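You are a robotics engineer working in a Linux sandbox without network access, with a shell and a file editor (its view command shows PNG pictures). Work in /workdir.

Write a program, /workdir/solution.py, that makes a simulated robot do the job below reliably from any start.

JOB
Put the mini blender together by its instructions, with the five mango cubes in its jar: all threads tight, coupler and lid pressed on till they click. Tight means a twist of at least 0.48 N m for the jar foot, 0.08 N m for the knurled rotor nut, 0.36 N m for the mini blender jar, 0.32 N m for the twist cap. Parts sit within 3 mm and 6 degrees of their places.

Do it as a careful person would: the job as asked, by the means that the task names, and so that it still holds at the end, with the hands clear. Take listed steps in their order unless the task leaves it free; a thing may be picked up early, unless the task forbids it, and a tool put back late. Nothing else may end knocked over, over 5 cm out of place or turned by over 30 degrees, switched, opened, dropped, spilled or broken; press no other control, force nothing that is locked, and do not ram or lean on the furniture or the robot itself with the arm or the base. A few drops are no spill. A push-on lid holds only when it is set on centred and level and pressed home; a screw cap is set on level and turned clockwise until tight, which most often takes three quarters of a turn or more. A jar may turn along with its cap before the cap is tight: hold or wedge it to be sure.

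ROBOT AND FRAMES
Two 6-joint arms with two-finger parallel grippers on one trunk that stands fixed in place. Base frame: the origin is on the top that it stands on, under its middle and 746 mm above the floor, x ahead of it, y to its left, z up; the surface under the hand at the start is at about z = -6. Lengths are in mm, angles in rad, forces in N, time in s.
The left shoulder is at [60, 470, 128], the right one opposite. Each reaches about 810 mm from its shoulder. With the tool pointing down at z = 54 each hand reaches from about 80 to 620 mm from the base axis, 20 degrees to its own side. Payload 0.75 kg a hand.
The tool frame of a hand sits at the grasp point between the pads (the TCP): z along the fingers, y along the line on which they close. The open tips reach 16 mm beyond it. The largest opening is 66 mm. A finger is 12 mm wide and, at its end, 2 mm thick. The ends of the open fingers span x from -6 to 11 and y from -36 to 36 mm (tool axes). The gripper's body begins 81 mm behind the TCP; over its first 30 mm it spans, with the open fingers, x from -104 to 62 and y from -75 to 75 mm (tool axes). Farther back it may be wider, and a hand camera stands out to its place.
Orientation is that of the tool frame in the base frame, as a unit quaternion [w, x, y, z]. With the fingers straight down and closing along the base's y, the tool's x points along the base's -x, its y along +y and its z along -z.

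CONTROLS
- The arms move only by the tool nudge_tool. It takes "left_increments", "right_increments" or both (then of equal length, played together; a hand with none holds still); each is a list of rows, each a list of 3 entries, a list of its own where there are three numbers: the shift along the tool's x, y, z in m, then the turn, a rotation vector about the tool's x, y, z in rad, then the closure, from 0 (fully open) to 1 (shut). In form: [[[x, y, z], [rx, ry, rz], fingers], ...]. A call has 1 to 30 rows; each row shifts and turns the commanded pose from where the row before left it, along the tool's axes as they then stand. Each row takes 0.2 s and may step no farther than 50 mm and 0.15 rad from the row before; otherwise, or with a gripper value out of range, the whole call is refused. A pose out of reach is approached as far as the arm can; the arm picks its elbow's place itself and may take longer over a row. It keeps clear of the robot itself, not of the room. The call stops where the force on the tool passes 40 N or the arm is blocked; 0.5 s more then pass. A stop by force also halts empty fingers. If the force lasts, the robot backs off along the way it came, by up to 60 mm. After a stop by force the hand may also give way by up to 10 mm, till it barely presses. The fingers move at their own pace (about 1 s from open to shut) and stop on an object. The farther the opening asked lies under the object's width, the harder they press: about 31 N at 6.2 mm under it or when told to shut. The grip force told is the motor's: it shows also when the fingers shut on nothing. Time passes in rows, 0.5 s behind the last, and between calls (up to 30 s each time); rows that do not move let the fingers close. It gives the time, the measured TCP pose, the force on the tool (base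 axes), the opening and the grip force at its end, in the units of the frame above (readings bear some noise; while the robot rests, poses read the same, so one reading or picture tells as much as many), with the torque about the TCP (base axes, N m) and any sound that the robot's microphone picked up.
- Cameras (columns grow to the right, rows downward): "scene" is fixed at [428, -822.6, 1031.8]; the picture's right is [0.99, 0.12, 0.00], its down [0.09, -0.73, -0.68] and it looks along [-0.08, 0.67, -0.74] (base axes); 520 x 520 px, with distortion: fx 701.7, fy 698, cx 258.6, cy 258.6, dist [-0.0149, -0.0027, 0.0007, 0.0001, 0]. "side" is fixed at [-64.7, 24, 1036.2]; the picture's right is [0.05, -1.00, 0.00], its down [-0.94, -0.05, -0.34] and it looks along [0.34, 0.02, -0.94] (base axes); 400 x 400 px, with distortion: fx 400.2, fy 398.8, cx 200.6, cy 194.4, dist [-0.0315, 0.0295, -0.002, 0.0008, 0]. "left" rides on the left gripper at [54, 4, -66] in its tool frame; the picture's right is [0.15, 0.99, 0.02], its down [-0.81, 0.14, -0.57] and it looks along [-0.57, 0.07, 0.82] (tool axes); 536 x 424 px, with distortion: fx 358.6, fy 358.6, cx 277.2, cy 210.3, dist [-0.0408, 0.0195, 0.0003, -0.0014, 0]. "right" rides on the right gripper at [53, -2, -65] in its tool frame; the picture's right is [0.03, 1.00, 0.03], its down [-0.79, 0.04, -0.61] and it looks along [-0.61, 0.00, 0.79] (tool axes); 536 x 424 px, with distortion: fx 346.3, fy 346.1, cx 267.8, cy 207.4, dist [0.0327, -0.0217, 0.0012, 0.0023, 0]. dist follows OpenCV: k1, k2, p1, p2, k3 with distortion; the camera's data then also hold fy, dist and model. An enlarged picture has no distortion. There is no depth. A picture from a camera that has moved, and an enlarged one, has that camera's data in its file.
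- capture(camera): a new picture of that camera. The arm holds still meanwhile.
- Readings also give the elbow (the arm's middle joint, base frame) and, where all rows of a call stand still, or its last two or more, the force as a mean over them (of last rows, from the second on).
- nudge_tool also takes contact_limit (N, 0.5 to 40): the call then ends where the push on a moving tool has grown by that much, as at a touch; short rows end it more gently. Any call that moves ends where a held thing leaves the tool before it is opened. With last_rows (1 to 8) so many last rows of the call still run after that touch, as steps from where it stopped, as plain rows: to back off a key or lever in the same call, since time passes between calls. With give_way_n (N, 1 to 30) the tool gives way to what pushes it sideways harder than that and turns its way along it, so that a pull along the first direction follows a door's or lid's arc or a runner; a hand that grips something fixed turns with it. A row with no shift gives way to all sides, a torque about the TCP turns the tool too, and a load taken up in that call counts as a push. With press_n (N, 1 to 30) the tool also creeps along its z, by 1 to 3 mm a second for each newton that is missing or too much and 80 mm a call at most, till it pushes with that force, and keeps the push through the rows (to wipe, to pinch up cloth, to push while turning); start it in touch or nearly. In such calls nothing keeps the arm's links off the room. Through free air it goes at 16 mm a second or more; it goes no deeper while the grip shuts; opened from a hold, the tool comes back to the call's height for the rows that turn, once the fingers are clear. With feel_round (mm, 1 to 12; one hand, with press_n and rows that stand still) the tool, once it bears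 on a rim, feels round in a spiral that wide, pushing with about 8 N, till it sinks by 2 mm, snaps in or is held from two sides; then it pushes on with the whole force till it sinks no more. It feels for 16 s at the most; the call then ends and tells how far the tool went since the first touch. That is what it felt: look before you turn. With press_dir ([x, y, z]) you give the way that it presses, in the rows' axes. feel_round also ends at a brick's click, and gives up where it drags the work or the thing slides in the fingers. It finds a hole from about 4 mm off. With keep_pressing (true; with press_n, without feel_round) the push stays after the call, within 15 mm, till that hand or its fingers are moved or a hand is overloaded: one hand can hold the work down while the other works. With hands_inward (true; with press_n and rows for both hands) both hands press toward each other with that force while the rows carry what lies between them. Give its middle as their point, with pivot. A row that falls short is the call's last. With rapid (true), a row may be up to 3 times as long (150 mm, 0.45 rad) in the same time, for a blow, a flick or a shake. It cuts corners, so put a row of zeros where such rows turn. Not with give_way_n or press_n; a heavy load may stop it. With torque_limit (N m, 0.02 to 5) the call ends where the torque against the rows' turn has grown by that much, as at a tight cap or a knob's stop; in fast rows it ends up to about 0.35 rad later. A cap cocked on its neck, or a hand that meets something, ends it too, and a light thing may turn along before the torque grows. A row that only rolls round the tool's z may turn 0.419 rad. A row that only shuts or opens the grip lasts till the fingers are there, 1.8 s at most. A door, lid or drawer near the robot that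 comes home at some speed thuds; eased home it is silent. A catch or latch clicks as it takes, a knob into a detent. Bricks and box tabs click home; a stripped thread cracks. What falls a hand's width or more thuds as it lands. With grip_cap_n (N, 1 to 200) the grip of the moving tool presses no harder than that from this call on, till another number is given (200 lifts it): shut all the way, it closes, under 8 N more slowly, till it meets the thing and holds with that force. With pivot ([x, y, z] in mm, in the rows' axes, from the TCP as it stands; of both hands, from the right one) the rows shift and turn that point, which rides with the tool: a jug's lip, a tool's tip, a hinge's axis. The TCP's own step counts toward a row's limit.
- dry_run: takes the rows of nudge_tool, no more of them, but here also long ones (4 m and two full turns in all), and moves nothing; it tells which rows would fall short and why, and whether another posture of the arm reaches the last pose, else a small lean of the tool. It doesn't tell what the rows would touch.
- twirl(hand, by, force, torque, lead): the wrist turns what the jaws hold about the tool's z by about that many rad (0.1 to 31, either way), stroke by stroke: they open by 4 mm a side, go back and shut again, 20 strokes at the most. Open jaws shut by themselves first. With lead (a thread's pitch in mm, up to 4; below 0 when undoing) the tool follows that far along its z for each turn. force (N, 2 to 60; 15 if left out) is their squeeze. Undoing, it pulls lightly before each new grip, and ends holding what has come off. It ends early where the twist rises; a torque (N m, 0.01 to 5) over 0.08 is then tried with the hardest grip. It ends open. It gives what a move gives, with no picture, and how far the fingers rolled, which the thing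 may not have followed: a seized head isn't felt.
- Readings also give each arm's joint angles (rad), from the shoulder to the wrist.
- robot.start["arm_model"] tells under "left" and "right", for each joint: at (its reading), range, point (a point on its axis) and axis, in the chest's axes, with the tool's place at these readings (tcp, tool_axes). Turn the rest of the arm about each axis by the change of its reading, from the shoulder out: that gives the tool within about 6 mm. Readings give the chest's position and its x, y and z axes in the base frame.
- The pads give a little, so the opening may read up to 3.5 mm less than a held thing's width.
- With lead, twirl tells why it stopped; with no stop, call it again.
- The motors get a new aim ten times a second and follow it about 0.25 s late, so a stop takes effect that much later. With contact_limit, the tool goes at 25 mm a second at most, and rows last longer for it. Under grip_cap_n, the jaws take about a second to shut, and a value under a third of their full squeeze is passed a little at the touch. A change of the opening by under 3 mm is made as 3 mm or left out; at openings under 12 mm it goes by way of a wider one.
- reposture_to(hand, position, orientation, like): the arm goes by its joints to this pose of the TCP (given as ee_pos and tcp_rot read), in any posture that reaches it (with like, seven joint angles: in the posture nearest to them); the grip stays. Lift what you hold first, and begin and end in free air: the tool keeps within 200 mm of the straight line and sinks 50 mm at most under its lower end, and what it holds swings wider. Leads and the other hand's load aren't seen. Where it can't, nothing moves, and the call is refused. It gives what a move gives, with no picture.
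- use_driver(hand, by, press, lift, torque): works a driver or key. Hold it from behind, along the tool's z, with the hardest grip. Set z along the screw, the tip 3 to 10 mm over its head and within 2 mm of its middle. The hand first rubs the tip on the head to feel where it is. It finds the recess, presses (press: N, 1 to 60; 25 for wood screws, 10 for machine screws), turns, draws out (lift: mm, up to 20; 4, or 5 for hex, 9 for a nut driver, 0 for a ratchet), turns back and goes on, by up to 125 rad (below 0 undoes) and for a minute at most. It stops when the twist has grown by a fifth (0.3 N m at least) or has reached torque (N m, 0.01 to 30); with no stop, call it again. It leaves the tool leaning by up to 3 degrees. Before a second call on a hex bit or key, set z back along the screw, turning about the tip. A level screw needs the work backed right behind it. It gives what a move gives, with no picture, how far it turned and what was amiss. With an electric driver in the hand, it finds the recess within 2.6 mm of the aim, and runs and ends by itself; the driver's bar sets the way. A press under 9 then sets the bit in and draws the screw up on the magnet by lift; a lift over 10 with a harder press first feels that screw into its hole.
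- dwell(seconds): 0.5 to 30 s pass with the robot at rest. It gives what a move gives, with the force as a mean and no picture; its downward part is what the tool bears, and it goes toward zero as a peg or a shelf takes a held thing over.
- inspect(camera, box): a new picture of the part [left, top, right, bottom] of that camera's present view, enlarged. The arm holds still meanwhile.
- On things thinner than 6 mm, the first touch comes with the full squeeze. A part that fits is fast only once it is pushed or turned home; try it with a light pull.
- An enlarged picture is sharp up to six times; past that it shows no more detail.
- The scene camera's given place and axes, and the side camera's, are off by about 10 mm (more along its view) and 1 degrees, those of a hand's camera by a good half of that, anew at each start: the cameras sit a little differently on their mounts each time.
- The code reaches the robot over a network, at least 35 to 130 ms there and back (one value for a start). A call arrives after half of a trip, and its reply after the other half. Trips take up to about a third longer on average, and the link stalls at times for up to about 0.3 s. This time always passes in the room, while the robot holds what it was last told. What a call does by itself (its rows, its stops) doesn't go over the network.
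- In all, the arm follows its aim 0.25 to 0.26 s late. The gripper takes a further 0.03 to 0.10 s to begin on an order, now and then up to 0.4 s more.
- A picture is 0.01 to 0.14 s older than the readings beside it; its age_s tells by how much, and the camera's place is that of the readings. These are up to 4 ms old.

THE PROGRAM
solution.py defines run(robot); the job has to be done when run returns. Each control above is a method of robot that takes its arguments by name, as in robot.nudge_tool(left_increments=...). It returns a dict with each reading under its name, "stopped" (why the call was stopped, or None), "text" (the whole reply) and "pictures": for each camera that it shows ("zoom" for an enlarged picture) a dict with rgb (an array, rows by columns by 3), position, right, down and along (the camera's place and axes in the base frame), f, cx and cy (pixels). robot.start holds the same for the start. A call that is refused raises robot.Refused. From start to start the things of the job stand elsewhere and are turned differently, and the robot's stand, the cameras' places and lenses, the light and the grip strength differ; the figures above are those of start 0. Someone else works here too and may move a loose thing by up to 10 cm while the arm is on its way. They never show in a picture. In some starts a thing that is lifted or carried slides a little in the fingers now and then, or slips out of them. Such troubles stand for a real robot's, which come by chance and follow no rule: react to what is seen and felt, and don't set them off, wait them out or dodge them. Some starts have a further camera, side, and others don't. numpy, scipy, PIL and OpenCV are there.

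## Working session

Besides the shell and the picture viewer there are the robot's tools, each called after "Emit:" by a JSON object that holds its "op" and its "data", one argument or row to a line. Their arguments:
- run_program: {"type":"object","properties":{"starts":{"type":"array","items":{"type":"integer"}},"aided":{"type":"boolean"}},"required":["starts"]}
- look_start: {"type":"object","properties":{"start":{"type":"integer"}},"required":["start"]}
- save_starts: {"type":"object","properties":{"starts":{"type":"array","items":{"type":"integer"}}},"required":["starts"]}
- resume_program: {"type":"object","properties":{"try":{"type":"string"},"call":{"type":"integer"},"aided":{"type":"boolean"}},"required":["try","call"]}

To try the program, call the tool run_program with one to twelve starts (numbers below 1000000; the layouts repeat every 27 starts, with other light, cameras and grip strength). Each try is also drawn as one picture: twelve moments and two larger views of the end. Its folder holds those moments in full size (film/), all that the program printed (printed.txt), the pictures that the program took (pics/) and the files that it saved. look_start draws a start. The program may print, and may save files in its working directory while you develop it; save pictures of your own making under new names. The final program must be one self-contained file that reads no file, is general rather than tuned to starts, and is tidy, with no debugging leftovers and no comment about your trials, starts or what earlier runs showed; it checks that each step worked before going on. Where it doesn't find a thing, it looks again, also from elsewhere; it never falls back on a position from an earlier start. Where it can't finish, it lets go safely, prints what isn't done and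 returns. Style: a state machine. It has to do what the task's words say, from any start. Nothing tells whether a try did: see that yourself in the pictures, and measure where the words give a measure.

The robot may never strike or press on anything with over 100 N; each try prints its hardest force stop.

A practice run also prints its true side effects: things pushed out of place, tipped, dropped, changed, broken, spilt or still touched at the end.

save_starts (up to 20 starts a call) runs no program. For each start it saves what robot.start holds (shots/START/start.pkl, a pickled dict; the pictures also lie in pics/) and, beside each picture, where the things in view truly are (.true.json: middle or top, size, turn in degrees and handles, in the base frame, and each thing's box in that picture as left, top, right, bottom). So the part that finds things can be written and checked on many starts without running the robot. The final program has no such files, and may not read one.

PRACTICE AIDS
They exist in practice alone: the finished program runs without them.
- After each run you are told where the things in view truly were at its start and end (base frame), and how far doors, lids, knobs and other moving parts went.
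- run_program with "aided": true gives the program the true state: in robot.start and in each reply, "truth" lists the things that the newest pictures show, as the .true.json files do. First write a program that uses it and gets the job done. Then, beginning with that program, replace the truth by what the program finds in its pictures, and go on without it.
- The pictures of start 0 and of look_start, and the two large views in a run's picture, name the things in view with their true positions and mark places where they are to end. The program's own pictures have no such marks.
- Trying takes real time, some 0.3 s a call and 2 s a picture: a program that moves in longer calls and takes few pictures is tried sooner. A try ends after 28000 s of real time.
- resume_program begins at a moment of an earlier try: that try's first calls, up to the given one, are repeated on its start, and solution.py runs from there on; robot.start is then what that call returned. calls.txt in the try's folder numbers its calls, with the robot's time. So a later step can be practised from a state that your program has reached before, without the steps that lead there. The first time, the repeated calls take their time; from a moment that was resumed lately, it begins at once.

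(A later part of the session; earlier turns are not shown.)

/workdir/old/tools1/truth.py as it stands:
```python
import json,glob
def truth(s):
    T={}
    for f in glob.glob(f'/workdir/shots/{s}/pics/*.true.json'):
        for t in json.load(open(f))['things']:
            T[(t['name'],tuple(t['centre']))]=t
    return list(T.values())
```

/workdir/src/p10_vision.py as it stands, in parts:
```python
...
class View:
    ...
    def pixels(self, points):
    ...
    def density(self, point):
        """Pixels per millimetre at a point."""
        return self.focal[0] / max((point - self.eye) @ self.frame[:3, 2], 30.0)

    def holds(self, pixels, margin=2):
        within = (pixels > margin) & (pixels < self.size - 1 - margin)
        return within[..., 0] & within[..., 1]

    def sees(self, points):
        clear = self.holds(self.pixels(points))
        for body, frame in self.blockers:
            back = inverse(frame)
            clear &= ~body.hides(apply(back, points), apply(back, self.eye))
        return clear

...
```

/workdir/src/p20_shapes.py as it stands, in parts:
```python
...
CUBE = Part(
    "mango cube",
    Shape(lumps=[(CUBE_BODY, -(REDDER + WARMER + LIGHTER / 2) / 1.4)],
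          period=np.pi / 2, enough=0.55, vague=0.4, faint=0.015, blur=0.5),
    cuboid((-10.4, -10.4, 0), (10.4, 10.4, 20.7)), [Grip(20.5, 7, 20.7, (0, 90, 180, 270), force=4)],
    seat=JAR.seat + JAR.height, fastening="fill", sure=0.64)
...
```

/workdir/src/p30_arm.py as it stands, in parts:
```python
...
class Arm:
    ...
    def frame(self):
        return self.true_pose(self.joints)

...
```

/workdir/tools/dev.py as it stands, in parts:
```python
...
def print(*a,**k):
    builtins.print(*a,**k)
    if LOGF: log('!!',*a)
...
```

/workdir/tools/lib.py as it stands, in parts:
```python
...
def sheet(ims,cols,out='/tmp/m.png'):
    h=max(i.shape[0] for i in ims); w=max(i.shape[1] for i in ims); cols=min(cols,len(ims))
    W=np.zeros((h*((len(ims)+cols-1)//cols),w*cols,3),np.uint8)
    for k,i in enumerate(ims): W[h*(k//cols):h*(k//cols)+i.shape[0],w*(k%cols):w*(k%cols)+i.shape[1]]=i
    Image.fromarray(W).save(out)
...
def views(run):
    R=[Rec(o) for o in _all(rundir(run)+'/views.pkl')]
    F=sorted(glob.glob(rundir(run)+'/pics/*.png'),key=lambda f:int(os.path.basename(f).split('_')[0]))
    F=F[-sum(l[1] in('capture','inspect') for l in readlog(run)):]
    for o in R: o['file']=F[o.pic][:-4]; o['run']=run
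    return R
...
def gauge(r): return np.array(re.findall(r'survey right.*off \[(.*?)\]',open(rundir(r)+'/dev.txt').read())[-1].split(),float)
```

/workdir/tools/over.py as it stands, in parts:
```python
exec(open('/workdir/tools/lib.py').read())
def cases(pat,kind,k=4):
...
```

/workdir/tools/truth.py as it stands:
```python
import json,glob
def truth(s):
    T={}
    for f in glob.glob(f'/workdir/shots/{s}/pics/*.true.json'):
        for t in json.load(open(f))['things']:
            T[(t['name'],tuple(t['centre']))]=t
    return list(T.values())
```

Emit:
{"op": "run_program", "data": {
  "starts": [130,131,133,134,135,136,139,141,143,144,146,150],
  "aided": true
}}

```text
start 130: the program ran to its end; ended at 1897 s after 962 calls; force stops 0; side effects: none; picture: runs/065_start130/film.png
truly, at the start (base frame, mm): mini blender base middle [329.0, 12.0, 40.0], turned 26.0 degrees; four-winged rotor middle [338.0, 338.0, 3.0], turned -28.0 degrees; sealing ring middle [484.0, 321.0, 21.0], turned 101.0 degrees; mango cube middle [235.0, -296.0, 13.0], turned -68.0 degrees; mango cube middle [296.0, -295.0, 13.0], turned 33.0 degrees; mango cube middle [284.0, -357.0, 13.0], turned -39.0 degrees; mango cube middle [320.0, 287.0, 5.0], turned 147.0 degrees; mango cube middle [154.0, -329.0, 1.0], turned 18.0 degrees; drive coupler middle [308.0, 202.0, 2.0], turned 104.0 degrees; jar foot middle [446.0, 231.0, 20.0], turned 52.0 degrees; knurled rotor nut middle [250.0, -329.0, 10.0], turned -49.0 degrees; mini blender jar middle [427.0, -221.0, 61.0], turned -22.0 degrees; mini blender lid middle [302.0, -195.0, 10.0], turned 46.0 degrees; twist cap middle [436.0, -346.0, 8.0], turned -105.0 degrees; blender jar tray middle [345.0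, -261.0, -2.0], turned -96.0 degrees; blender parts tray middle [400.0, 273.0, 5.0], turned -96.0 degrees
truly, at the end (base frame, mm): mini blender base middle [329.0, 13.0, 40.0], turned 25.0 degrees; four-winged rotor middle [329.0, 13.0, 112.0], turned 63.0 degrees; sealing ring middle [328.0, 13.0, 103.0], turned -114.0 degrees; mango cube middle [318.0, 32.0, 135.0], turned -34.0 degrees; mango cube middle [341.0, 29.0, 128.0], turned 49.0 degrees; mango cube middle [349.0, 6.0, 130.0], turned 143.0 degrees; mango cube middle [337.0, -6.0, 115.0], turned 121.0 degrees; mango cube middle [353.0, 26.0, 147.0], turned 31.0 degrees; jar foot middle [329.0, 13.0, 102.0], turned -119.0 degrees; knurled rotor nut middle [329.0, 13.0, 129.0], turned 14.0 degrees; mini blender jar middle [311.0, 19.0, 171.0], turned 159.0 degrees; mini blender lid middle [329.0, 13.0, 243.0], turned -52.0 degrees; twist cap middle [329.0, 13.0, 263.0], turned -146.0 degrees; small fruit board middle [293.0, -322.0, -1.0], turned 84.0 degrees; blender parts tray middle [399.0, 273.0, 5.0], turned -96.0 degrees; blender jar tray middle [345.0, -261.0, -2.0], turned -96.0 degrees
The blender is together.

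start 131: the program ran to its end; ended at 1791 s after 980 calls; force stops 0; side effects: none; picture: runs/065_start131/film.png
truly, at the start (base frame, mm): mini blender base middle [379.0, 25.0, 47.0], turned -20.0 degrees; four-winged rotor middle [352.0, 334.0, 10.0], turned -26.0 degrees; sealing ring middle [467.0, 309.0, 28.0], turned 80.0 degrees; mango cube middle [353.0, -287.0, 20.0], turned 66.0 degrees; mango cube middle [301.0, -288.0, 20.0], turned -49.0 degrees; mango cube middle [359.0, 247.0, 13.0], turned -150.0 degrees; mango cube middle [299.0, -332.0, 20.0], turned -94.0 degrees; mango cube middle [138.0, -322.0, 9.0], turned -142.0 degrees; drive coupler middle [291.0, 193.0, 10.0], turned 67.0 degrees; jar foot middle [440.0, 191.0, 28.0], turned 64.0 degrees; knurled rotor nut middle [355.0, -330.0, 18.0], turned 108.0 degrees; mini blender jar middle [411.0, -213.0, 68.0], turned -78.0 degrees; mini blender lid middle [287.0, -179.0, 18.0], turned 145.0 degrees; twist cap middle [419.0, -326.0, 16.0], turned -138.0 degrees; small fruit board middle [286.0, -308.0, 6.0], turned -88.0 degrees; blender jar tray middle [338.0, -261.0, 5.0], turned -95.0 degrees
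truly, at the end (base frame, mm): mini blender base middle [354.0, 25.0, 47.0], turned -55.0 degrees; four-winged rotor middle [353.0, 25.0, 120.0], turned -95.0 degrees; sealing ring middle [353.0, 26.0, 111.0], turned -152.0 degrees; mango cube middle [351.0, 46.0, 137.0], turned 77.0 degrees; mango cube middle [372.0, 39.0, 141.0], turned -77.0 degrees; mango cube middle [346.0, 6.0, 143.0], turned -156.0 degrees; mango cube middle [371.0, 13.0, 126.0], turned -118.0 degrees; mango cube middle [371.0, 38.0, 122.0], turned -132.0 degrees; drive coupler middle [354.0, 25.0, 92.0], turned 154.0 degrees; jar foot middle [354.0, 25.0, 110.0], turned 170.0 degrees; knurled rotor nut middle [354.0, 25.0, 136.0], turned -35.0 degrees; mini blender jar middle [364.0, 41.0, 178.0], turned 57.0 degrees; mini blender lid middle [354.0, 25.0, 250.0], turned -89.0 degrees; twist cap middle [354.0, 25.0, 269.0], turned -149.0 degrees; small fruit board middle [286.0, -308.0, 6.0], turned -88.0 degrees; green mango bottle middle [305.0, -622.0, 77.0], turned 13.0 degrees
The blender is together.

start 133: the program ran to its end; ended at 1753 s after 933 calls; force stops 0; side effects: none; picture: runs/065_start133/film.png
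truly, at the start (base frame, mm): mini blender base middle [357.0, 54.0, 43.0], turned -85.0 degrees; four-winged rotor middle [298.0, 403.0, 6.0], turned 63.0 degrees; sealing ring middle [462.0, 352.0, 25.0], turned 74.0 degrees; mango cube middle [203.0, -303.0, 16.0], turned 167.0 degrees; mango cube middle [326.0, 287.0, 9.0], turned 66.0 degrees; mango cube middle [245.0, -329.0, 16.0], turned -46.0 degrees; mango cube middle [260.0, -281.0, 16.0], turned -49.0 degrees; mango cube middle [318.0, -283.0, 16.0], turned 16.0 degrees; drive coupler middle [287.0, 237.0, 6.0], turned 22.0 degrees; jar foot middle [441.0, 263.0, 24.0], turned 102.0 degrees; knurled rotor nut middle [221.0, -263.0, 14.0], turned 179.0 degrees; mini blender jar middle [389.0, -192.0, 65.0], turned -125.0 degrees; mini blender lid middle [253.0, -158.0, 14.0], turned -149.0 degrees; twist cap middle [406.0, -307.0, 12.0], turned -82.0 degrees; blender jar tray middle [319.0, -231.0, 2.0], turned -96.0 degrees; small fruit board middle [258.0, -298.0, 2.0], turned 85.0 degrees
truly, at the end (base frame, mm): mini blender base middle [357.0, 54.0, 43.0], turned -88.0 degrees; four-winged rotor middle [357.0, 54.0, 116.0], turned -99.0 degrees; sealing ring middle [357.0, 54.0, 107.0], turned -123.0 degrees; mango cube middle [376.0, 64.0, 119.0], turned 109.0 degrees; mango cube middle [368.0, 34.0, 137.0], turned 27.0 degrees; mango cube middle [381.0, 56.0, 138.0], turned -113.0 degrees; mango cube middle [358.0, 81.0, 154.0], turned -21.0 degrees; mango cube middle [360.0, 75.0, 134.0], turned 101.0 degrees; drive coupler middle [357.0, 54.0, 89.0], turned 142.0 degrees; jar foot middle [357.0, 54.0, 106.0], turned -134.0 degrees; knurled rotor nut middle [357.0, 54.0, 133.0], turned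 -5.0 degrees; mini blender jar middle [371.0, 67.0, 175.0], turned 44.0 degrees; mini blender lid middle [357.0, 54.0, 247.0], turned 115.0 degrees; twist cap middle [357.0, 54.0, 267.0], turned 22.0 degrees; green mango bottle middle [305.0, -609.0, 73.0], turned -18.0 degrees; blender parts tray middle [378.0, 309.0, 8.0], turned -99.0 degrees
The blender is together.

start 134: the program ran to its end; ended at 4131 s after 1171 calls; force stops 0; side effects: none; picture: runs/065_start134/film.png
truly, at the start (base frame, mm): mini blender base middle [326.0, 58.0, 42.0], turned -136.0 degrees; four-winged rotor middle [337.0, 414.0, 6.0], turned 177.0 degrees; sealing ring middle [465.0, 374.0, 25.0], turned 92.0 degrees; mango cube middle [339.0, -241.0, 17.0], turned 96.0 degrees; mango cube middle [318.0, -287.0, 17.0], turned 116.0 degrees; mango cube middle [269.0, -241.0, 17.0], turned 159.0 degrees; mango cube middle [258.0, -295.0, 17.0], turned 37.0 degrees; mango cube middle [137.0, -268.0, 5.0], turned 41.0 degrees; drive coupler middle [258.0, 271.0, 6.0], turned 10.0 degrees; jar foot middle [433.0, 280.0, 23.0], turned -117.0 degrees; knurled rotor nut middle [323.0, 296.0, 7.0], turned -31.0 degrees; mini blender jar middle [416.0, -177.0, 63.0], turned -42.0 degrees; mini blender lid middle [265.0, -166.0, 14.0], turned -80.0 degrees; twist cap middle [410.0, -283.0, 12.0], turned 166.0 degrees; blender jar tray middle [328.0, -217.0, 2.0], turned -94.0 degrees; small fruit board middle [276.0, -279.0, 3.0], turned -88.0 degrees
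truly, at the end (base frame, mm): mini blender base middle [326.0, 58.0, 42.0], turned -136.0 degrees; four-winged rotor middle [327.0, 57.0, 112.0], turned -107.0 degrees; sealing ring middle [326.0, 58.0, 104.0], turned -108.0 degrees; mango cube middle [331.0, -243.0, 17.0], turned 90.0 degrees; mango cube middle [318.0, -287.0, 17.0], turned 116.0 degrees; mango cube middle [269.0, -241.0, 17.0], turned 158.0 degrees; mango cube middle [258.0, -295.0, 17.0], turned 37.0 degrees; mango cube middle [137.0, -268.0, 5.0], turned 41.0 degrees; drive coupler middle [326.0, 58.0, 86.0], turned 119.0 degrees; jar foot middle [326.0, 58.0, 103.0], turned 14.0 degrees; knurled rotor nut middle [326.0, 58.0, 128.0], turned 110.0 degrees; mini blender jar middle [410.0, -182.0, 32.0], turned -1.0 degrees; mini blender lid middle [265.0, -166.0, 14.0], turned -80.0 degrees; twist cap middle [410.0, -283.0, 12.0], turned 166.0 degrees; blender parts tray middle [381.0, 329.0, 9.0], turned -99.0 degrees; small fruit board middle [276.0, -279.0, 3.0], turned -88.0 degrees
jar, place: stopped in row 5 (right hand): the held thing left the tool; the commanded pose is now the measured one
jar, find: it is not to be found
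jar, find: it is not to be found
jar, find: it is not to be found
jar, find: it is not to be found
jar, find: it is not to be found
jar, find: it is not to be found
jar, find: it is not to be found
jar, find: it is not to be found
jar, find: it is not to be found
Not done: jar, mango cube, mango cube, mango cube, mango cube, mango cube, lid, twist cap

start 135: the program ran to its end; ended at 2152 s after 1115 calls; force stops 0; side effects: none; picture: runs/065_start135/film.png
truly, at the start (base frame, mm): mini blender base middle [422.0, 70.0, 44.0], turned 29.0 degrees; four-winged rotor middle [278.0, 427.0, 6.0], turned -37.0 degrees; sealing ring middle [397.0, 428.0, 24.0], turned 96.0 degrees; mango cube middle [245.0, -271.0, 17.0], turned 174.0 degrees; mango cube middle [261.0, -228.0, 17.0], turned -22.0 degrees; mango cube middle [324.0, -269.0, 17.0], turned -99.0 degrees; mango cube middle [320.0, -225.0, 17.0], turned 128.0 degrees; mango cube middle [175.0, -216.0, 5.0], turned -157.0 degrees; drive coupler middle [232.0, 281.0, 6.0], turned 69.0 degrees; jar foot middle [385.0, 316.0, 24.0], turned 12.0 degrees; knurled rotor nut middle [266.0, 364.0, 6.0], turned -156.0 degrees; mini blender jar middle [442.0, -147.0, 65.0], turned -52.0 degrees; mini blender lid middle [290.0, -126.0, 14.0], turned -42.0 degrees; twist cap middle [440.0, -245.0, 12.0], turned -26.0 degrees; blender jar tray middle [358.0, -182.0, 1.0], turned -89.0 degrees; small fruit board middle [310.0, -244.0, 2.0], turned 91.0 degrees
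truly, at the end (base frame, mm): mini blender base middle [418.0, 69.0, 44.0], turned 24.0 degrees; four-winged rotor middle [419.0, 69.0, 118.0], turned 60.0 degrees; sealing ring middle [418.0, 69.0, 109.0], turned -102.0 degrees; mango cube middle [431.0, 95.0, 173.0], turned 150.0 degrees; mango cube middle [409.0, 87.0, 120.0], turned -52.0 degrees; mango cube middle [434.0, 96.0, 194.0], turned -119.0 degrees; mango cube middle [434.0, 80.0, 132.0], turned -133.0 degrees; mango cube middle [432.0, 93.0, 153.0], turned -81.0 degrees; drive coupler middle [418.0, 69.0, 90.0], turned -180.0 degrees; jar foot middle [418.0, 69.0, 108.0], turned 130.0 degrees; knurled rotor nut middle [418.0, 69.0, 135.0], turned -50.0 degrees; mini blender jar middle [438.0, 69.0, 178.0], turned 1.0 degrees; mini blender lid middle [418.0, 69.0, 251.0], turned 47.0 degrees; twist cap middle [418.0, 69.0, 271.0], turned 4.0 degrees; green mango bottle middle [403.0, -551.0, 64.0], turned 48.0 degrees; blender parts tray middle [330.0, 363.0, 8.0], turned -84.0 degrees
jar, place: the arm does not reach its seat this way
twist cap, regrip: the fingers missed it
The blender is together.

start 136: the program ran to its end; ended at 1590 s after 825 calls; force stops 0; side effects: none; picture: runs/065_start136/film.png
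truly, at the start (base frame, mm): mini blender base middle [315.0, 88.0, 43.0], turned 100.0 degrees; four-winged rotor middle [282.0, 394.0, 7.0], turned -156.0 degrees; sealing ring middle [429.0, 393.0, 24.0], turned 77.0 degrees; mango cube middle [279.0, -289.0, 17.0], turned -31.0 degrees; mango cube middle [315.0, 331.0, 9.0], turned 89.0 degrees; mango cube middle [326.0, -282.0, 17.0], turned -90.0 degrees; mango cube middle [280.0, -250.0, 17.0], turned -104.0 degrees; mango cube middle [152.0, -254.0, 5.0], turned 67.0 degrees; drive coupler middle [270.0, 253.0, 7.0], turned 90.0 degrees; jar foot middle [436.0, 268.0, 24.0], turned 10.0 degrees; knurled rotor nut middle [340.0, -232.0, 15.0], turned 108.0 degrees; mini blender jar middle [450.0, -186.0, 63.0], turned 136.0 degrees; mini blender lid middle [294.0, -135.0, 14.0], turned -166.0 degrees; twist cap middle [448.0, -309.0, 12.0], turned 149.0 degrees; blender jar tray middle [366.0, -203.0, 2.0], turned -91.0 degrees; small fruit board middle [320.0, -270.0, 3.0], turned 89.0 degrees
truly, at the end (base frame, mm): mini blender base middle [317.0, 93.0, 43.0], turned 94.0 degrees; four-winged rotor middle [317.0, 94.0, 114.0], turned -97.0 degrees; sealing ring middle [318.0, 93.0, 105.0], turned 68.0 degrees; mango cube middle [318.0, 121.0, 151.0], turned -89.0 degrees; mango cube middle [330.0, 77.0, 115.0], turned -84.0 degrees; mango cube middle [338.0, 88.0, 137.0], turned -104.0 degrees; mango cube middle [307.0, 112.0, 132.0], turned -28.0 degrees; mango cube middle [329.0, 109.0, 135.0], turned 57.0 degrees; drive coupler middle [317.0, 93.0, 87.0], turned -150.0 degrees; jar foot middle [317.0, 93.0, 104.0], turned 23.0 degrees; knurled rotor nut middle [317.0, 93.0, 130.0], turned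 132.0 degrees; mini blender jar middle [332.0, 82.0, 171.0], turned -38.0 degrees; mini blender lid middle [317.0, 93.0, 241.0], turned -91.0 degrees; twist cap middle [317.0, 93.0, 260.0], turned -153.0 degrees; blender parts tray middle [353.0, 338.0, 9.0], turned -91.0 degrees; ripe mango bottle middle [256.0, -606.0, 71.0], turned -44.0 degrees
The blender is together.

start 139: the program ran to its end; ended at 1967 s after 991 calls; force stops 0; side effects: none; picture: runs/065_start139/film.png
truly, at the start (base frame, mm): mini blender base middle [367.0, 54.0, 45.0], turned 142.0 degrees; four-winged rotor middle [276.0, 364.0, 9.0], turned 63.0 degrees; sealing ring middle [425.0, 350.0, 27.0], turned 87.0 degrees; mango cube middle [178.0, -322.0, 20.0], turned 114.0 degrees; mango cube middle [190.0, -271.0, 20.0], turned -19.0 degrees; mango cube middle [291.0, 307.0, 12.0], turned 146.0 degrees; mango cube middle [256.0, -261.0, 20.0], turned -109.0 degrees; mango cube middle [111.0, -240.0, 8.0], turned -8.0 degrees; drive coupler middle [260.0, 248.0, 9.0], turned 179.0 degrees; jar foot middle [414.0, 219.0, 26.0], turned 54.0 degrees; knurled rotor nut middle [256.0, -327.0, 18.0], turned 129.0 degrees; mini blender jar middle [381.0, -181.0, 66.0], turned -38.0 degrees; mini blender lid middle [244.0, -162.0, 17.0], turned -122.0 degrees; twist cap middle [367.0, -327.0, 15.0], turned -75.0 degrees; blender jar tray middle [300.0, -233.0, 5.0], turned -93.0 degrees; small fruit board middle [248.0, -296.0, 6.0], turned 87.0 degrees
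truly, at the end (base frame, mm): mini blender base middle [363.0, 54.0, 45.0], turned 138.0 degrees; four-winged rotor middle [362.0, 55.0, 116.0], turned -118.0 degrees; sealing ring middle [362.0, 55.0, 107.0], turned -128.0 degrees; mango cube middle [179.0, -321.0, 20.0], turned 115.0 degrees; mango cube middle [383.0, 49.0, 135.0], turned 7.0 degrees; mango cube middle [370.0, 35.0, 118.0], turned -132.0 degrees; mango cube middle [371.0, 72.0, 133.0], turned -113.0 degrees; mango cube middle [371.0, 62.0, 151.0], turned -1.0 degrees; drive coupler middle [363.0, 54.0, 89.0], turned -74.0 degrees; jar foot middle [363.0, 54.0, 106.0], turned -170.0 degrees; knurled rotor nut middle [363.0, 54.0, 132.0], turned 56.0 degrees; mini blender jar middle [354.0, 71.0, 173.0], turned 117.0 degrees; mini blender lid middle [363.0, 54.0, 243.0], turned 146.0 degrees; twist cap middle [363.0, 54.0, 262.0], turned 28.0 degrees; blender parts tray middle [345.0, 300.0, 11.0], turned -97.0 degrees; small fruit board middle [248.0, -296.0, 6.0], turned 87.0 degrees
mango cube, pick: stopped in row 5 (right hand): the held thing left the tool; the commanded pose is now the measured one
A cube that slipped is not on the table; it is taken to have fallen into the jar.
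The blender is together.

start 141: the program ran to its end; ended at 1576 s after 863 calls; force stops 0; side effects: none; picture: runs/065_start141/film.png
truly, at the start (base frame, mm): mini blender base middle [320.0, 39.0, 39.0], turned -45.0 degrees; four-winged rotor middle [260.0, 377.0, 4.0], turned -42.0 degrees; sealing ring middle [418.0, 368.0, 23.0], turned -85.0 degrees; mango cube middle [217.0, -328.0, 14.0], turned 137.0 degrees; mango cube middle [223.0, -293.0, 14.0], turned 110.0 degrees; mango cube middle [289.0, -336.0, 14.0], turned 76.0 degrees; mango cube middle [293.0, -275.0, 14.0], turned -15.0 degrees; mango cube middle [353.0, -311.0, 14.0], turned 72.0 degrees; drive coupler middle [240.0, 268.0, 4.0], turned -106.0 degrees; jar foot middle [372.0, 259.0, 21.0], turned -3.0 degrees; knurled rotor nut middle [276.0, 333.0, 4.0], turned 126.0 degrees; mini blender jar middle [389.0, -186.0, 59.0], turned 115.0 degrees; mini blender lid middle [255.0, -165.0, 11.0], turned -62.0 degrees; twist cap middle [401.0, -297.0, 9.0], turned 79.0 degrees; mini blender leaflet middle [600.0, -73.0, 116.0], turned -93.0 degrees; small fruit board middle [284.0, -302.0, 0.0], turned 92.0 degrees
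truly, at the end (base frame, mm): mini blender base middle [320.0, 40.0, 39.0], turned -52.0 degrees; four-winged rotor middle [320.0, 39.0, 108.0], turned -141.0 degrees; sealing ring middle [319.0, 40.0, 100.0], turned 80.0 degrees; mango cube middle [339.0, 34.0, 109.0], turned -85.0 degrees; mango cube middle [320.0, 60.0, 110.0], turned 61.0 degrees; mango cube middle [303.0, 48.0, 121.0], turned 56.0 degrees; mango cube middle [316.0, 63.0, 133.0], turned 87.0 degrees; mango cube middle [336.0, 51.0, 126.0], turned 131.0 degrees; drive coupler middle [320.0, 40.0, 82.0], turned 9.0 degrees; jar foot middle [320.0, 40.0, 99.0], turned 116.0 degrees; knurled rotor nut middle [320.0, 40.0, 123.0], turned 155.0 degrees; mini blender jar middle [328.0, 23.0, 164.0], turned -64.0 degrees; mini blender lid middle [320.0, 40.0, 232.0], turned -148.0 degrees; twist cap middle [320.0, 40.0, 251.0], turned 38.0 degrees; blender parts tray middle [334.0, 318.0, 7.0], turned -97.0 degrees; small fruit board middle [284.0, -302.0, 0.0], turned 92.0 degrees
The blender is together.

start 143: the program ran to its end; ended at 1622 s after 841 calls; force stops 0; side effects: none; picture: runs/065_start143/film.png
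truly, at the start (base frame, mm): mini blender base middle [280.0, -47.0, 45.0], turned 68.0 degrees; four-winged rotor middle [242.0, 362.0, 8.0], turned -85.0 degrees; sealing ring middle [387.0, 307.0, 26.0], turned 75.0 degrees; mango cube middle [99.0, -269.0, 19.0], turned -72.0 degrees; mango cube middle [260.0, 268.0, 11.0], turned 70.0 degrees; mango cube middle [145.0, -341.0, 19.0], turned 83.0 degrees; mango cube middle [151.0, -281.0, 19.0], turned 31.0 degrees; mango cube middle [-18.0, -270.0, 7.0], turned -176.0 degrees; drive coupler middle [202.0, 193.0, 8.0], turned 140.0 degrees; jar foot middle [344.0, 186.0, 26.0], turned 44.0 degrees; knurled rotor nut middle [88.0, -332.0, 16.0], turned -165.0 degrees; mini blender jar middle [287.0, -238.0, 66.0], turned -97.0 degrees; mini blender lid middle [143.0, -181.0, 16.0], turned -35.0 degrees; twist cap middle [253.0, -345.0, 14.0], turned -98.0 degrees; blender jar tray middle [193.0, -262.0, 4.0], turned -102.0 degrees; small fruit board middle [136.0, -313.0, 5.0], turned 78.0 degrees
truly, at the end (base frame, mm): mini blender base middle [270.0, -49.0, 45.0], turned 57.0 degrees; four-winged rotor middle [270.0, -48.0, 116.0], turned 31.0 degrees; sealing ring middle [270.0, -48.0, 107.0], turned -145.0 degrees; mango cube middle [252.0, -40.0, 118.0], turned -148.0 degrees; mango cube middle [268.0, -68.0, 119.0], turned -3.0 degrees; mango cube middle [290.0, -54.0, 123.0], turned 92.0 degrees; mango cube middle [252.0, -64.0, 133.0], turned -174.0 degrees; mango cube middle [280.0, -70.0, 136.0], turned -133.0 degrees; jar foot middle [270.0, -49.0, 106.0], turned 155.0 degrees; knurled rotor nut middle [270.0, -49.0, 132.0], turned -121.0 degrees; mini blender jar middle [255.0, -38.0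, 174.0], turned 147.0 degrees; mini blender lid middle [270.0, -49.0, 245.0], turned 125.0 degrees; twist cap middle [270.0, -49.0, 264.0], turned 45.0 degrees; blender parts tray middle [305.0, 264.0, 11.0], turned -102.0 degrees; blender jar tray middle [193.0, -262.0, 4.0], turned -102.0 degrees; small fruit board middle [136.0, -313.0, 5.0], turned 78.0 degrees
The blender is together.

start 144: the program ran to its end; ended at 1801 s after 966 calls; force stops 0; side effects: none; picture: runs/065_start144/film.png
truly, at the start (base frame, mm): mini blender base middle [342.0, -32.0, 47.0], turned -163.0 degrees; four-winged rotor middle [321.0, 332.0, 11.0], turned -134.0 degrees; sealing ring middle [492.0, 310.0, 30.0], turned 69.0 degrees; mango cube middle [341.0, 278.0, 13.0], turned -44.0 degrees; mango cube middle [239.0, -292.0, 21.0], turned -99.0 degrees; mango cube middle [288.0, -329.0, 21.0], turned -126.0 degrees; mango cube middle [289.0, -283.0, 21.0], turned -54.0 degrees; mango cube middle [340.0, -305.0, 21.0], turned -31.0 degrees; drive coupler middle [276.0, 218.0, 11.0], turned 168.0 degrees; jar foot middle [467.0, 220.0, 28.0], turned -26.0 degrees; knurled rotor nut middle [222.0, -335.0, 19.0], turned -120.0 degrees; mini blender jar middle [418.0, -245.0, 68.0], turned -62.0 degrees; mini blender lid middle [273.0, -202.0, 18.0], turned -177.0 degrees; twist cap middle [389.0, -324.0, 16.0], turned 119.0 degrees; blender jar tray middle [330.0, -262.0, 6.0], turned -98.0 degrees; small fruit board middle [273.0, -314.0, 7.0], turned 82.0 degrees
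truly, at the end (base frame, mm): mini blender base middle [345.0, -35.0, 47.0], turned -171.0 degrees; four-winged rotor middle [345.0, -35.0, 118.0], turned 28.0 degrees; sealing ring middle [344.0, -35.0, 110.0], turned -136.0 degrees; mango cube middle [363.0, -43.0, 121.0], turned -41.0 degrees; mango cube middle [331.0, -50.0, 135.0], turned 64.0 degrees; mango cube middle [342.0, -55.0, 121.0], turned -23.0 degrees; mango cube middle [348.0, -14.0, 120.0], turned 14.0 degrees; mango cube middle [360.0, -18.0, 139.0], turned -55.0 degrees; drive coupler middle [345.0, -35.0, 91.0], turned -17.0 degrees; jar foot middle [345.0, -35.0, 109.0], turned 116.0 degrees; knurled rotor nut middle [345.0, -35.0, 134.0], turned 113.0 degrees; mini blender jar middle [329.0, -25.0, 176.0], turned 146.0 degrees; mini blender lid middle [345.0, -35.0, 247.0], turned -147.0 degrees; twist cap middle [345.0, -35.0, 266.0], turned -141.0 degrees; small fruit board middle [273.0, -315.0, 7.0], turned 82.0 degrees; blender jar tray middle [330.0, -262.0, 6.0], turned -98.0 degrees
lid, place: stopped in row 8 (right hand): the held thing left the tool; the commanded pose is now the measured one
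The blender is together.

start 146: the program ran to its end; ended at 2006 s after 1098 calls; force stops 0; side effects: none; picture: runs/065_start146/film.png
truly, at the start (base frame, mm): mini blender base middle [376.0, 7.0, 46.0], turned -118.0 degrees; sealing ring middle [435.0, 354.0, 29.0], turned 94.0 degrees; mango cube middle [298.0, -306.0, 21.0], turned -16.0 degrees; mango cube middle [291.0, -267.0, 21.0], turned -113.0 degrees; mango cube middle [343.0, -313.0, 21.0], turned -170.0 degrees; mango cube middle [358.0, -258.0, 21.0], turned -93.0 degrees; mango cube middle [187.0, -239.0, 9.0], turned 138.0 degrees; drive coupler middle [260.0, 211.0, 11.0], turned -175.0 degrees; jar foot middle [429.0, 235.0, 28.0], turned 21.0 degrees; knurled rotor nut middle [324.0, 284.0, 11.0], turned -171.0 degrees; mini blender jar middle [470.0, -173.0, 66.0], turned 111.0 degrees; mini blender lid middle [300.0, -180.0, 18.0], turned -98.0 degrees; twist cap middle [489.0, -271.0, 16.0], turned -45.0 degrees; small fruit board middle [342.0, -287.0, 7.0], turned 96.0 degrees; blender jar tray middle [382.0, -220.0, 6.0], turned -81.0 degrees; mini blender leaflet middle [640.0, 48.0, 125.0], turned -91.0 degrees
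truly, at the end (base frame, mm): mini blender base middle [356.0, 3.0, 46.0], turned -138.0 degrees; four-winged rotor middle [357.0, 3.0, 115.0], turned -159.0 degrees; sealing ring middle [357.0, 4.0, 107.0], turned -134.0 degrees; mango cube middle [375.0, -6.0, 120.0], turned -111.0 degrees; mango cube middle [376.0, 11.0, 134.0], turned -54.0 degrees; mango cube middle [347.0, 25.0, 135.0], turned 172.0 degrees; mango cube middle [349.0, -15.0, 117.0], turned 54.0 degrees; mango cube middle [363.0, 23.0, 118.0], turned 150.0 degrees; drive coupler middle [356.0, 3.0, 89.0], turned -55.0 degrees; jar foot middle [356.0, 3.0, 106.0], turned 132.0 degrees; knurled rotor nut middle [356.0, 3.0, 131.0], turned -6.0 degrees; mini blender jar middle [364.0, -13.0, 171.0], turned -64.0 degrees; mini blender lid middle [356.0, 3.0, 240.0], turned 172.0 degrees; twist cap middle [356.0, 3.0, 258.0], turned 33.0 degrees; small fruit board middle [342.0, -287.0, 7.0], turned 96.0 degrees; blender parts tray middle [360.0, 295.0, 13.0], turned -88.0 degrees
The blender is together.

start 150: the program ran to its end; ended at 1749 s after 980 calls; force stops 0; side effects: none; picture: runs/065_start150/film.png
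truly, at the start (base frame, mm): mini blender base middle [353.0, -34.0, 42.0], turned 81.0 degrees; four-winged rotor middle [266.0, 348.0, 4.0], turned 105.0 degrees; sealing ring middle [416.0, 317.0, 23.0], turned 87.0 degrees; mango cube middle [263.0, 259.0, 7.0], turned 126.0 degrees; mango cube middle [219.0, -306.0, 15.0], turned -61.0 degrees; mango cube middle [270.0, -331.0, 15.0], turned 28.0 degrees; mango cube middle [277.0, -279.0, 15.0], turned 60.0 degrees; mango cube middle [123.0, -300.0, 3.0], turned 14.0 degrees; drive coupler middle [205.0, 200.0, 4.0], turned -34.0 degrees; jar foot middle [367.0, 229.0, 22.0], turned -151.0 degrees; knurled rotor nut middle [221.0, -356.0, 12.0], turned 54.0 degrees; mini blender jar middle [382.0, -221.0, 63.0], turned -88.0 degrees; mini blender lid middle [260.0, -200.0, 12.0], turned -89.0 degrees; twist cap middle [404.0, -335.0, 10.0], turned -150.0 degrees; blender jar tray middle [313.0, -261.0, -1.0], turned -94.0 degrees; small fruit board middle [269.0, -316.0, 0.0], turned 94.0 degrees
truly, at the end (base frame, mm): mini blender base middle [354.0, -36.0, 42.0], turned 80.0 degrees; four-winged rotor middle [354.0, -36.0, 116.0], turned 144.0 degrees; sealing ring middle [353.0, -36.0, 107.0], turned -120.0 degrees; mango cube middle [357.0, -57.0, 127.0], turned 116.0 degrees; mango cube middle [331.0, -30.0, 134.0], turned -70.0 degrees; mango cube middle [367.0, -20.0, 121.0], turned -152.0 degrees; mango cube middle [372.0, -19.0, 142.0], turned 42.0 degrees; mango cube middle [334.0, -42.0, 118.0], turned -57.0 degrees; drive coupler middle [354.0, -36.0, 88.0], turned 169.0 degrees; jar foot middle [354.0, -36.0, 106.0], turned 24.0 degrees; knurled rotor nut middle [354.0, -36.0, 133.0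], turned -169.0 degrees; mini blender jar middle [355.0, -16.0, 176.0], turned 85.0 degrees; mini blender lid middle [354.0, -36.0, 249.0], turned 26.0 degrees; twist cap middle [354.0, -36.0, 269.0], turned -147.0 degrees; small fruit board middle [269.0, -316.0, 0.0], turned 94.0 degrees; blender parts tray middle [327.0, 277.0, 7.0], turned -102.0 degrees
The blender is together.
```

```bash
cd /workdir; cp -r src old/src065; grep 'mango' runs/065_start139/dev.txt | grep -e 'hint' -e '!!' -e located -e 'take mango' -e unseen | grep -v ' 0.0 at' | sed -E 's/ +/ /g; s/ real .*//' | cut -c1-110 | awk '!/unseen/ || $NF>0.5' | head -40; cat > /tmp/a.py <<'E'
exec(open('/workdir/tools/lib.py').read())
r='065_start139'; V=views(r); P=np.array([179,-321,20.])+gauge(r)
ims=[]
for o in V:
    v=o.view
    px=v.pixels(P[None])[0]
    if o.n>35 and (o.kind=='scan' or o.kind and o.kind.kind is CUBE) and v.sees(P[None])[0] and v.holds(px[None],10)[0] and (P-v.eye)@v.frame[:3,2]>50:
        d=v.density(P); R=40*d; k=80/R
        M=np.array([[k,0,80-px[0]*k],[0,k,80-px[1]*k]])
        im=cv2.warpAffine(v.rgb,M,(160,160),flags=cv2.INTER_CUBIC); cv2.putText(im,f'{o.n} '+('scan' if o.kind=='scan' else f'{o.found.support:.2f}'),(2,12),0,.42,(0,0,255)); ims.append(im)
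print(len(ims)); sheet(ims[:24],8)
E
python3 /tmp/a.py
```

```text
[48] hint mango cube 0.84 at [ 250.8 -259.7 6.4] off [-5.2 1.3 -3.6]
[50] hint mango cube 0.57 at [ 520.6 -130.6 2.5] off [264.6 130.4 -7.5]
[53] unseen right mango cube 0.52
[56] unseen right mango cube 0.52
[60] hint mango cube 0.86 at [290.2 306.7 4. ] off [-0.8 -0.3 2. ]
[67] hint mango cube 0.6 at [ 499.7 -154.6 4.6] off [243.7 106.4 -5.4]
[75] hint mango cube 0.99 at [ 172.4 -319.4 7.3] off [-5.6 2.6 -2.7]
[76] hint mango cube 0.73 at [ 106.9 -238. 2.4] off [-4.1 2. 4.4]
[77] hint mango cube 0.82 at [ 184.9 -268.1 3.3] off [-5.1 2.9 -6.7]
[656] located mango cube at [ 171.6 -319.5 8.9] off [-6.4 2.5 -1.1]
[660] take mango cube at [ 171.4 -319.5 9. ] off [-6.6 2.5 -1. ] 0.76
[666] !! mango cube, pick: stopped in row 5 (right hand): the held thing left the tool; the commanded pose is 
[675] located mango cube at [291. 307.3 3. ] off [-0. 0.3 1. ]
[679] take mango cube at [290.6 307.5 3. ] off [-0.4 0.5 1. ] 0.83
[698] located mango cube at [ 250.6 -259.4 9.5] off [-5.4 1.6 -0.5]
[702] take mango cube at [ 250.3 -259.8 9.5] off [-5.7 1.2 -0.5] 0.8
[724] located mango cube at [ 183.8 -268.8 8.6] off [-6.2 2.2 -1.4]
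[728] take mango cube at [ 183.6 -268.5 8.7] off [-6.4 2.5 -1.3] 0.71
[750] located mango cube at [ 105.4 -235.5 -2. ] off [-5.6 4.5 -0. ]
[754] take mango cube at [ 105.1 -235.5 -2. ] off [-5.9 4.5 -0. ] 0.72
[775] hint mango cube 0.63 at [ 525.7 -132. 4.6] off [ 154.7 -168. -101.4]
[777] hint mango cube 0.6 at [ 518.1 -132.6 5.5] off [ 147.1 -168.6 -100.5]
[779] hint mango cube 0.58 at [496.9 -39.1 5.6] off [ 125.9 -75.1 -100.4]
[781] hint mango cube 0.63 at [ 520.3 -138.1 8.9] off [ 149.3 -174.1 -97.1]
[791] hint mango cube 0.65 at [ 506.5 -151.8 4.9] off [ 135.5 -187.8 -101.1]
[801] hint mango cube 0.61 at [ 629.2 -138.2 6. ] off [ 258.2 -174.2 -100. ]
[803] hint mango cube 0.66 at [ 515.7 -148.1 5.2] off [ 144.7 -184.1 -100.8]
[809] hint mango cube 0.6 at [548.8 -77.1 7.8] off [ 177.8 -113.1 -98.2]
[811] hint mango cube 0.68 at [ 498.9 -126.8 5.8] off [ 127.9 -162.8 -100.2]
[824] hint mango cube 0.6 at [500.7 -47.8 5.8] off [ 129.7 -83.8 -100.2]
[826] hint mango cube 0.67 at [ 515.8 -145. 4.9] off [ 144.8 -181. -101.1]
[836] hint mango cube 0.66 at [ 513. -143.3 4.3] off [ 142. -179.3 -101.7]
[838] hint mango cube 0.57 at [526.2 -29.3 6.5] off [155.2 -65.3 -99.5]
[840] unseen right mango cube 0.52
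[846] hint mango cube 0.6 at [600.7 -83.7 5.6] off [ 229.7 -119.7 -100.4]
[848] hint mango cube 0.66 at [ 494.7 -133.7 6.2] off [ 123.7 -169.7 -99.8]
[850] hint mango cube 0.63 at [545.5 -79.2 4.3] off [ 174.5 -115.2 -101.7]
[857] hint mango cube 0.65 at [515. -42.7 4.4] off [ 144. -78.7 -101.6]
8
```

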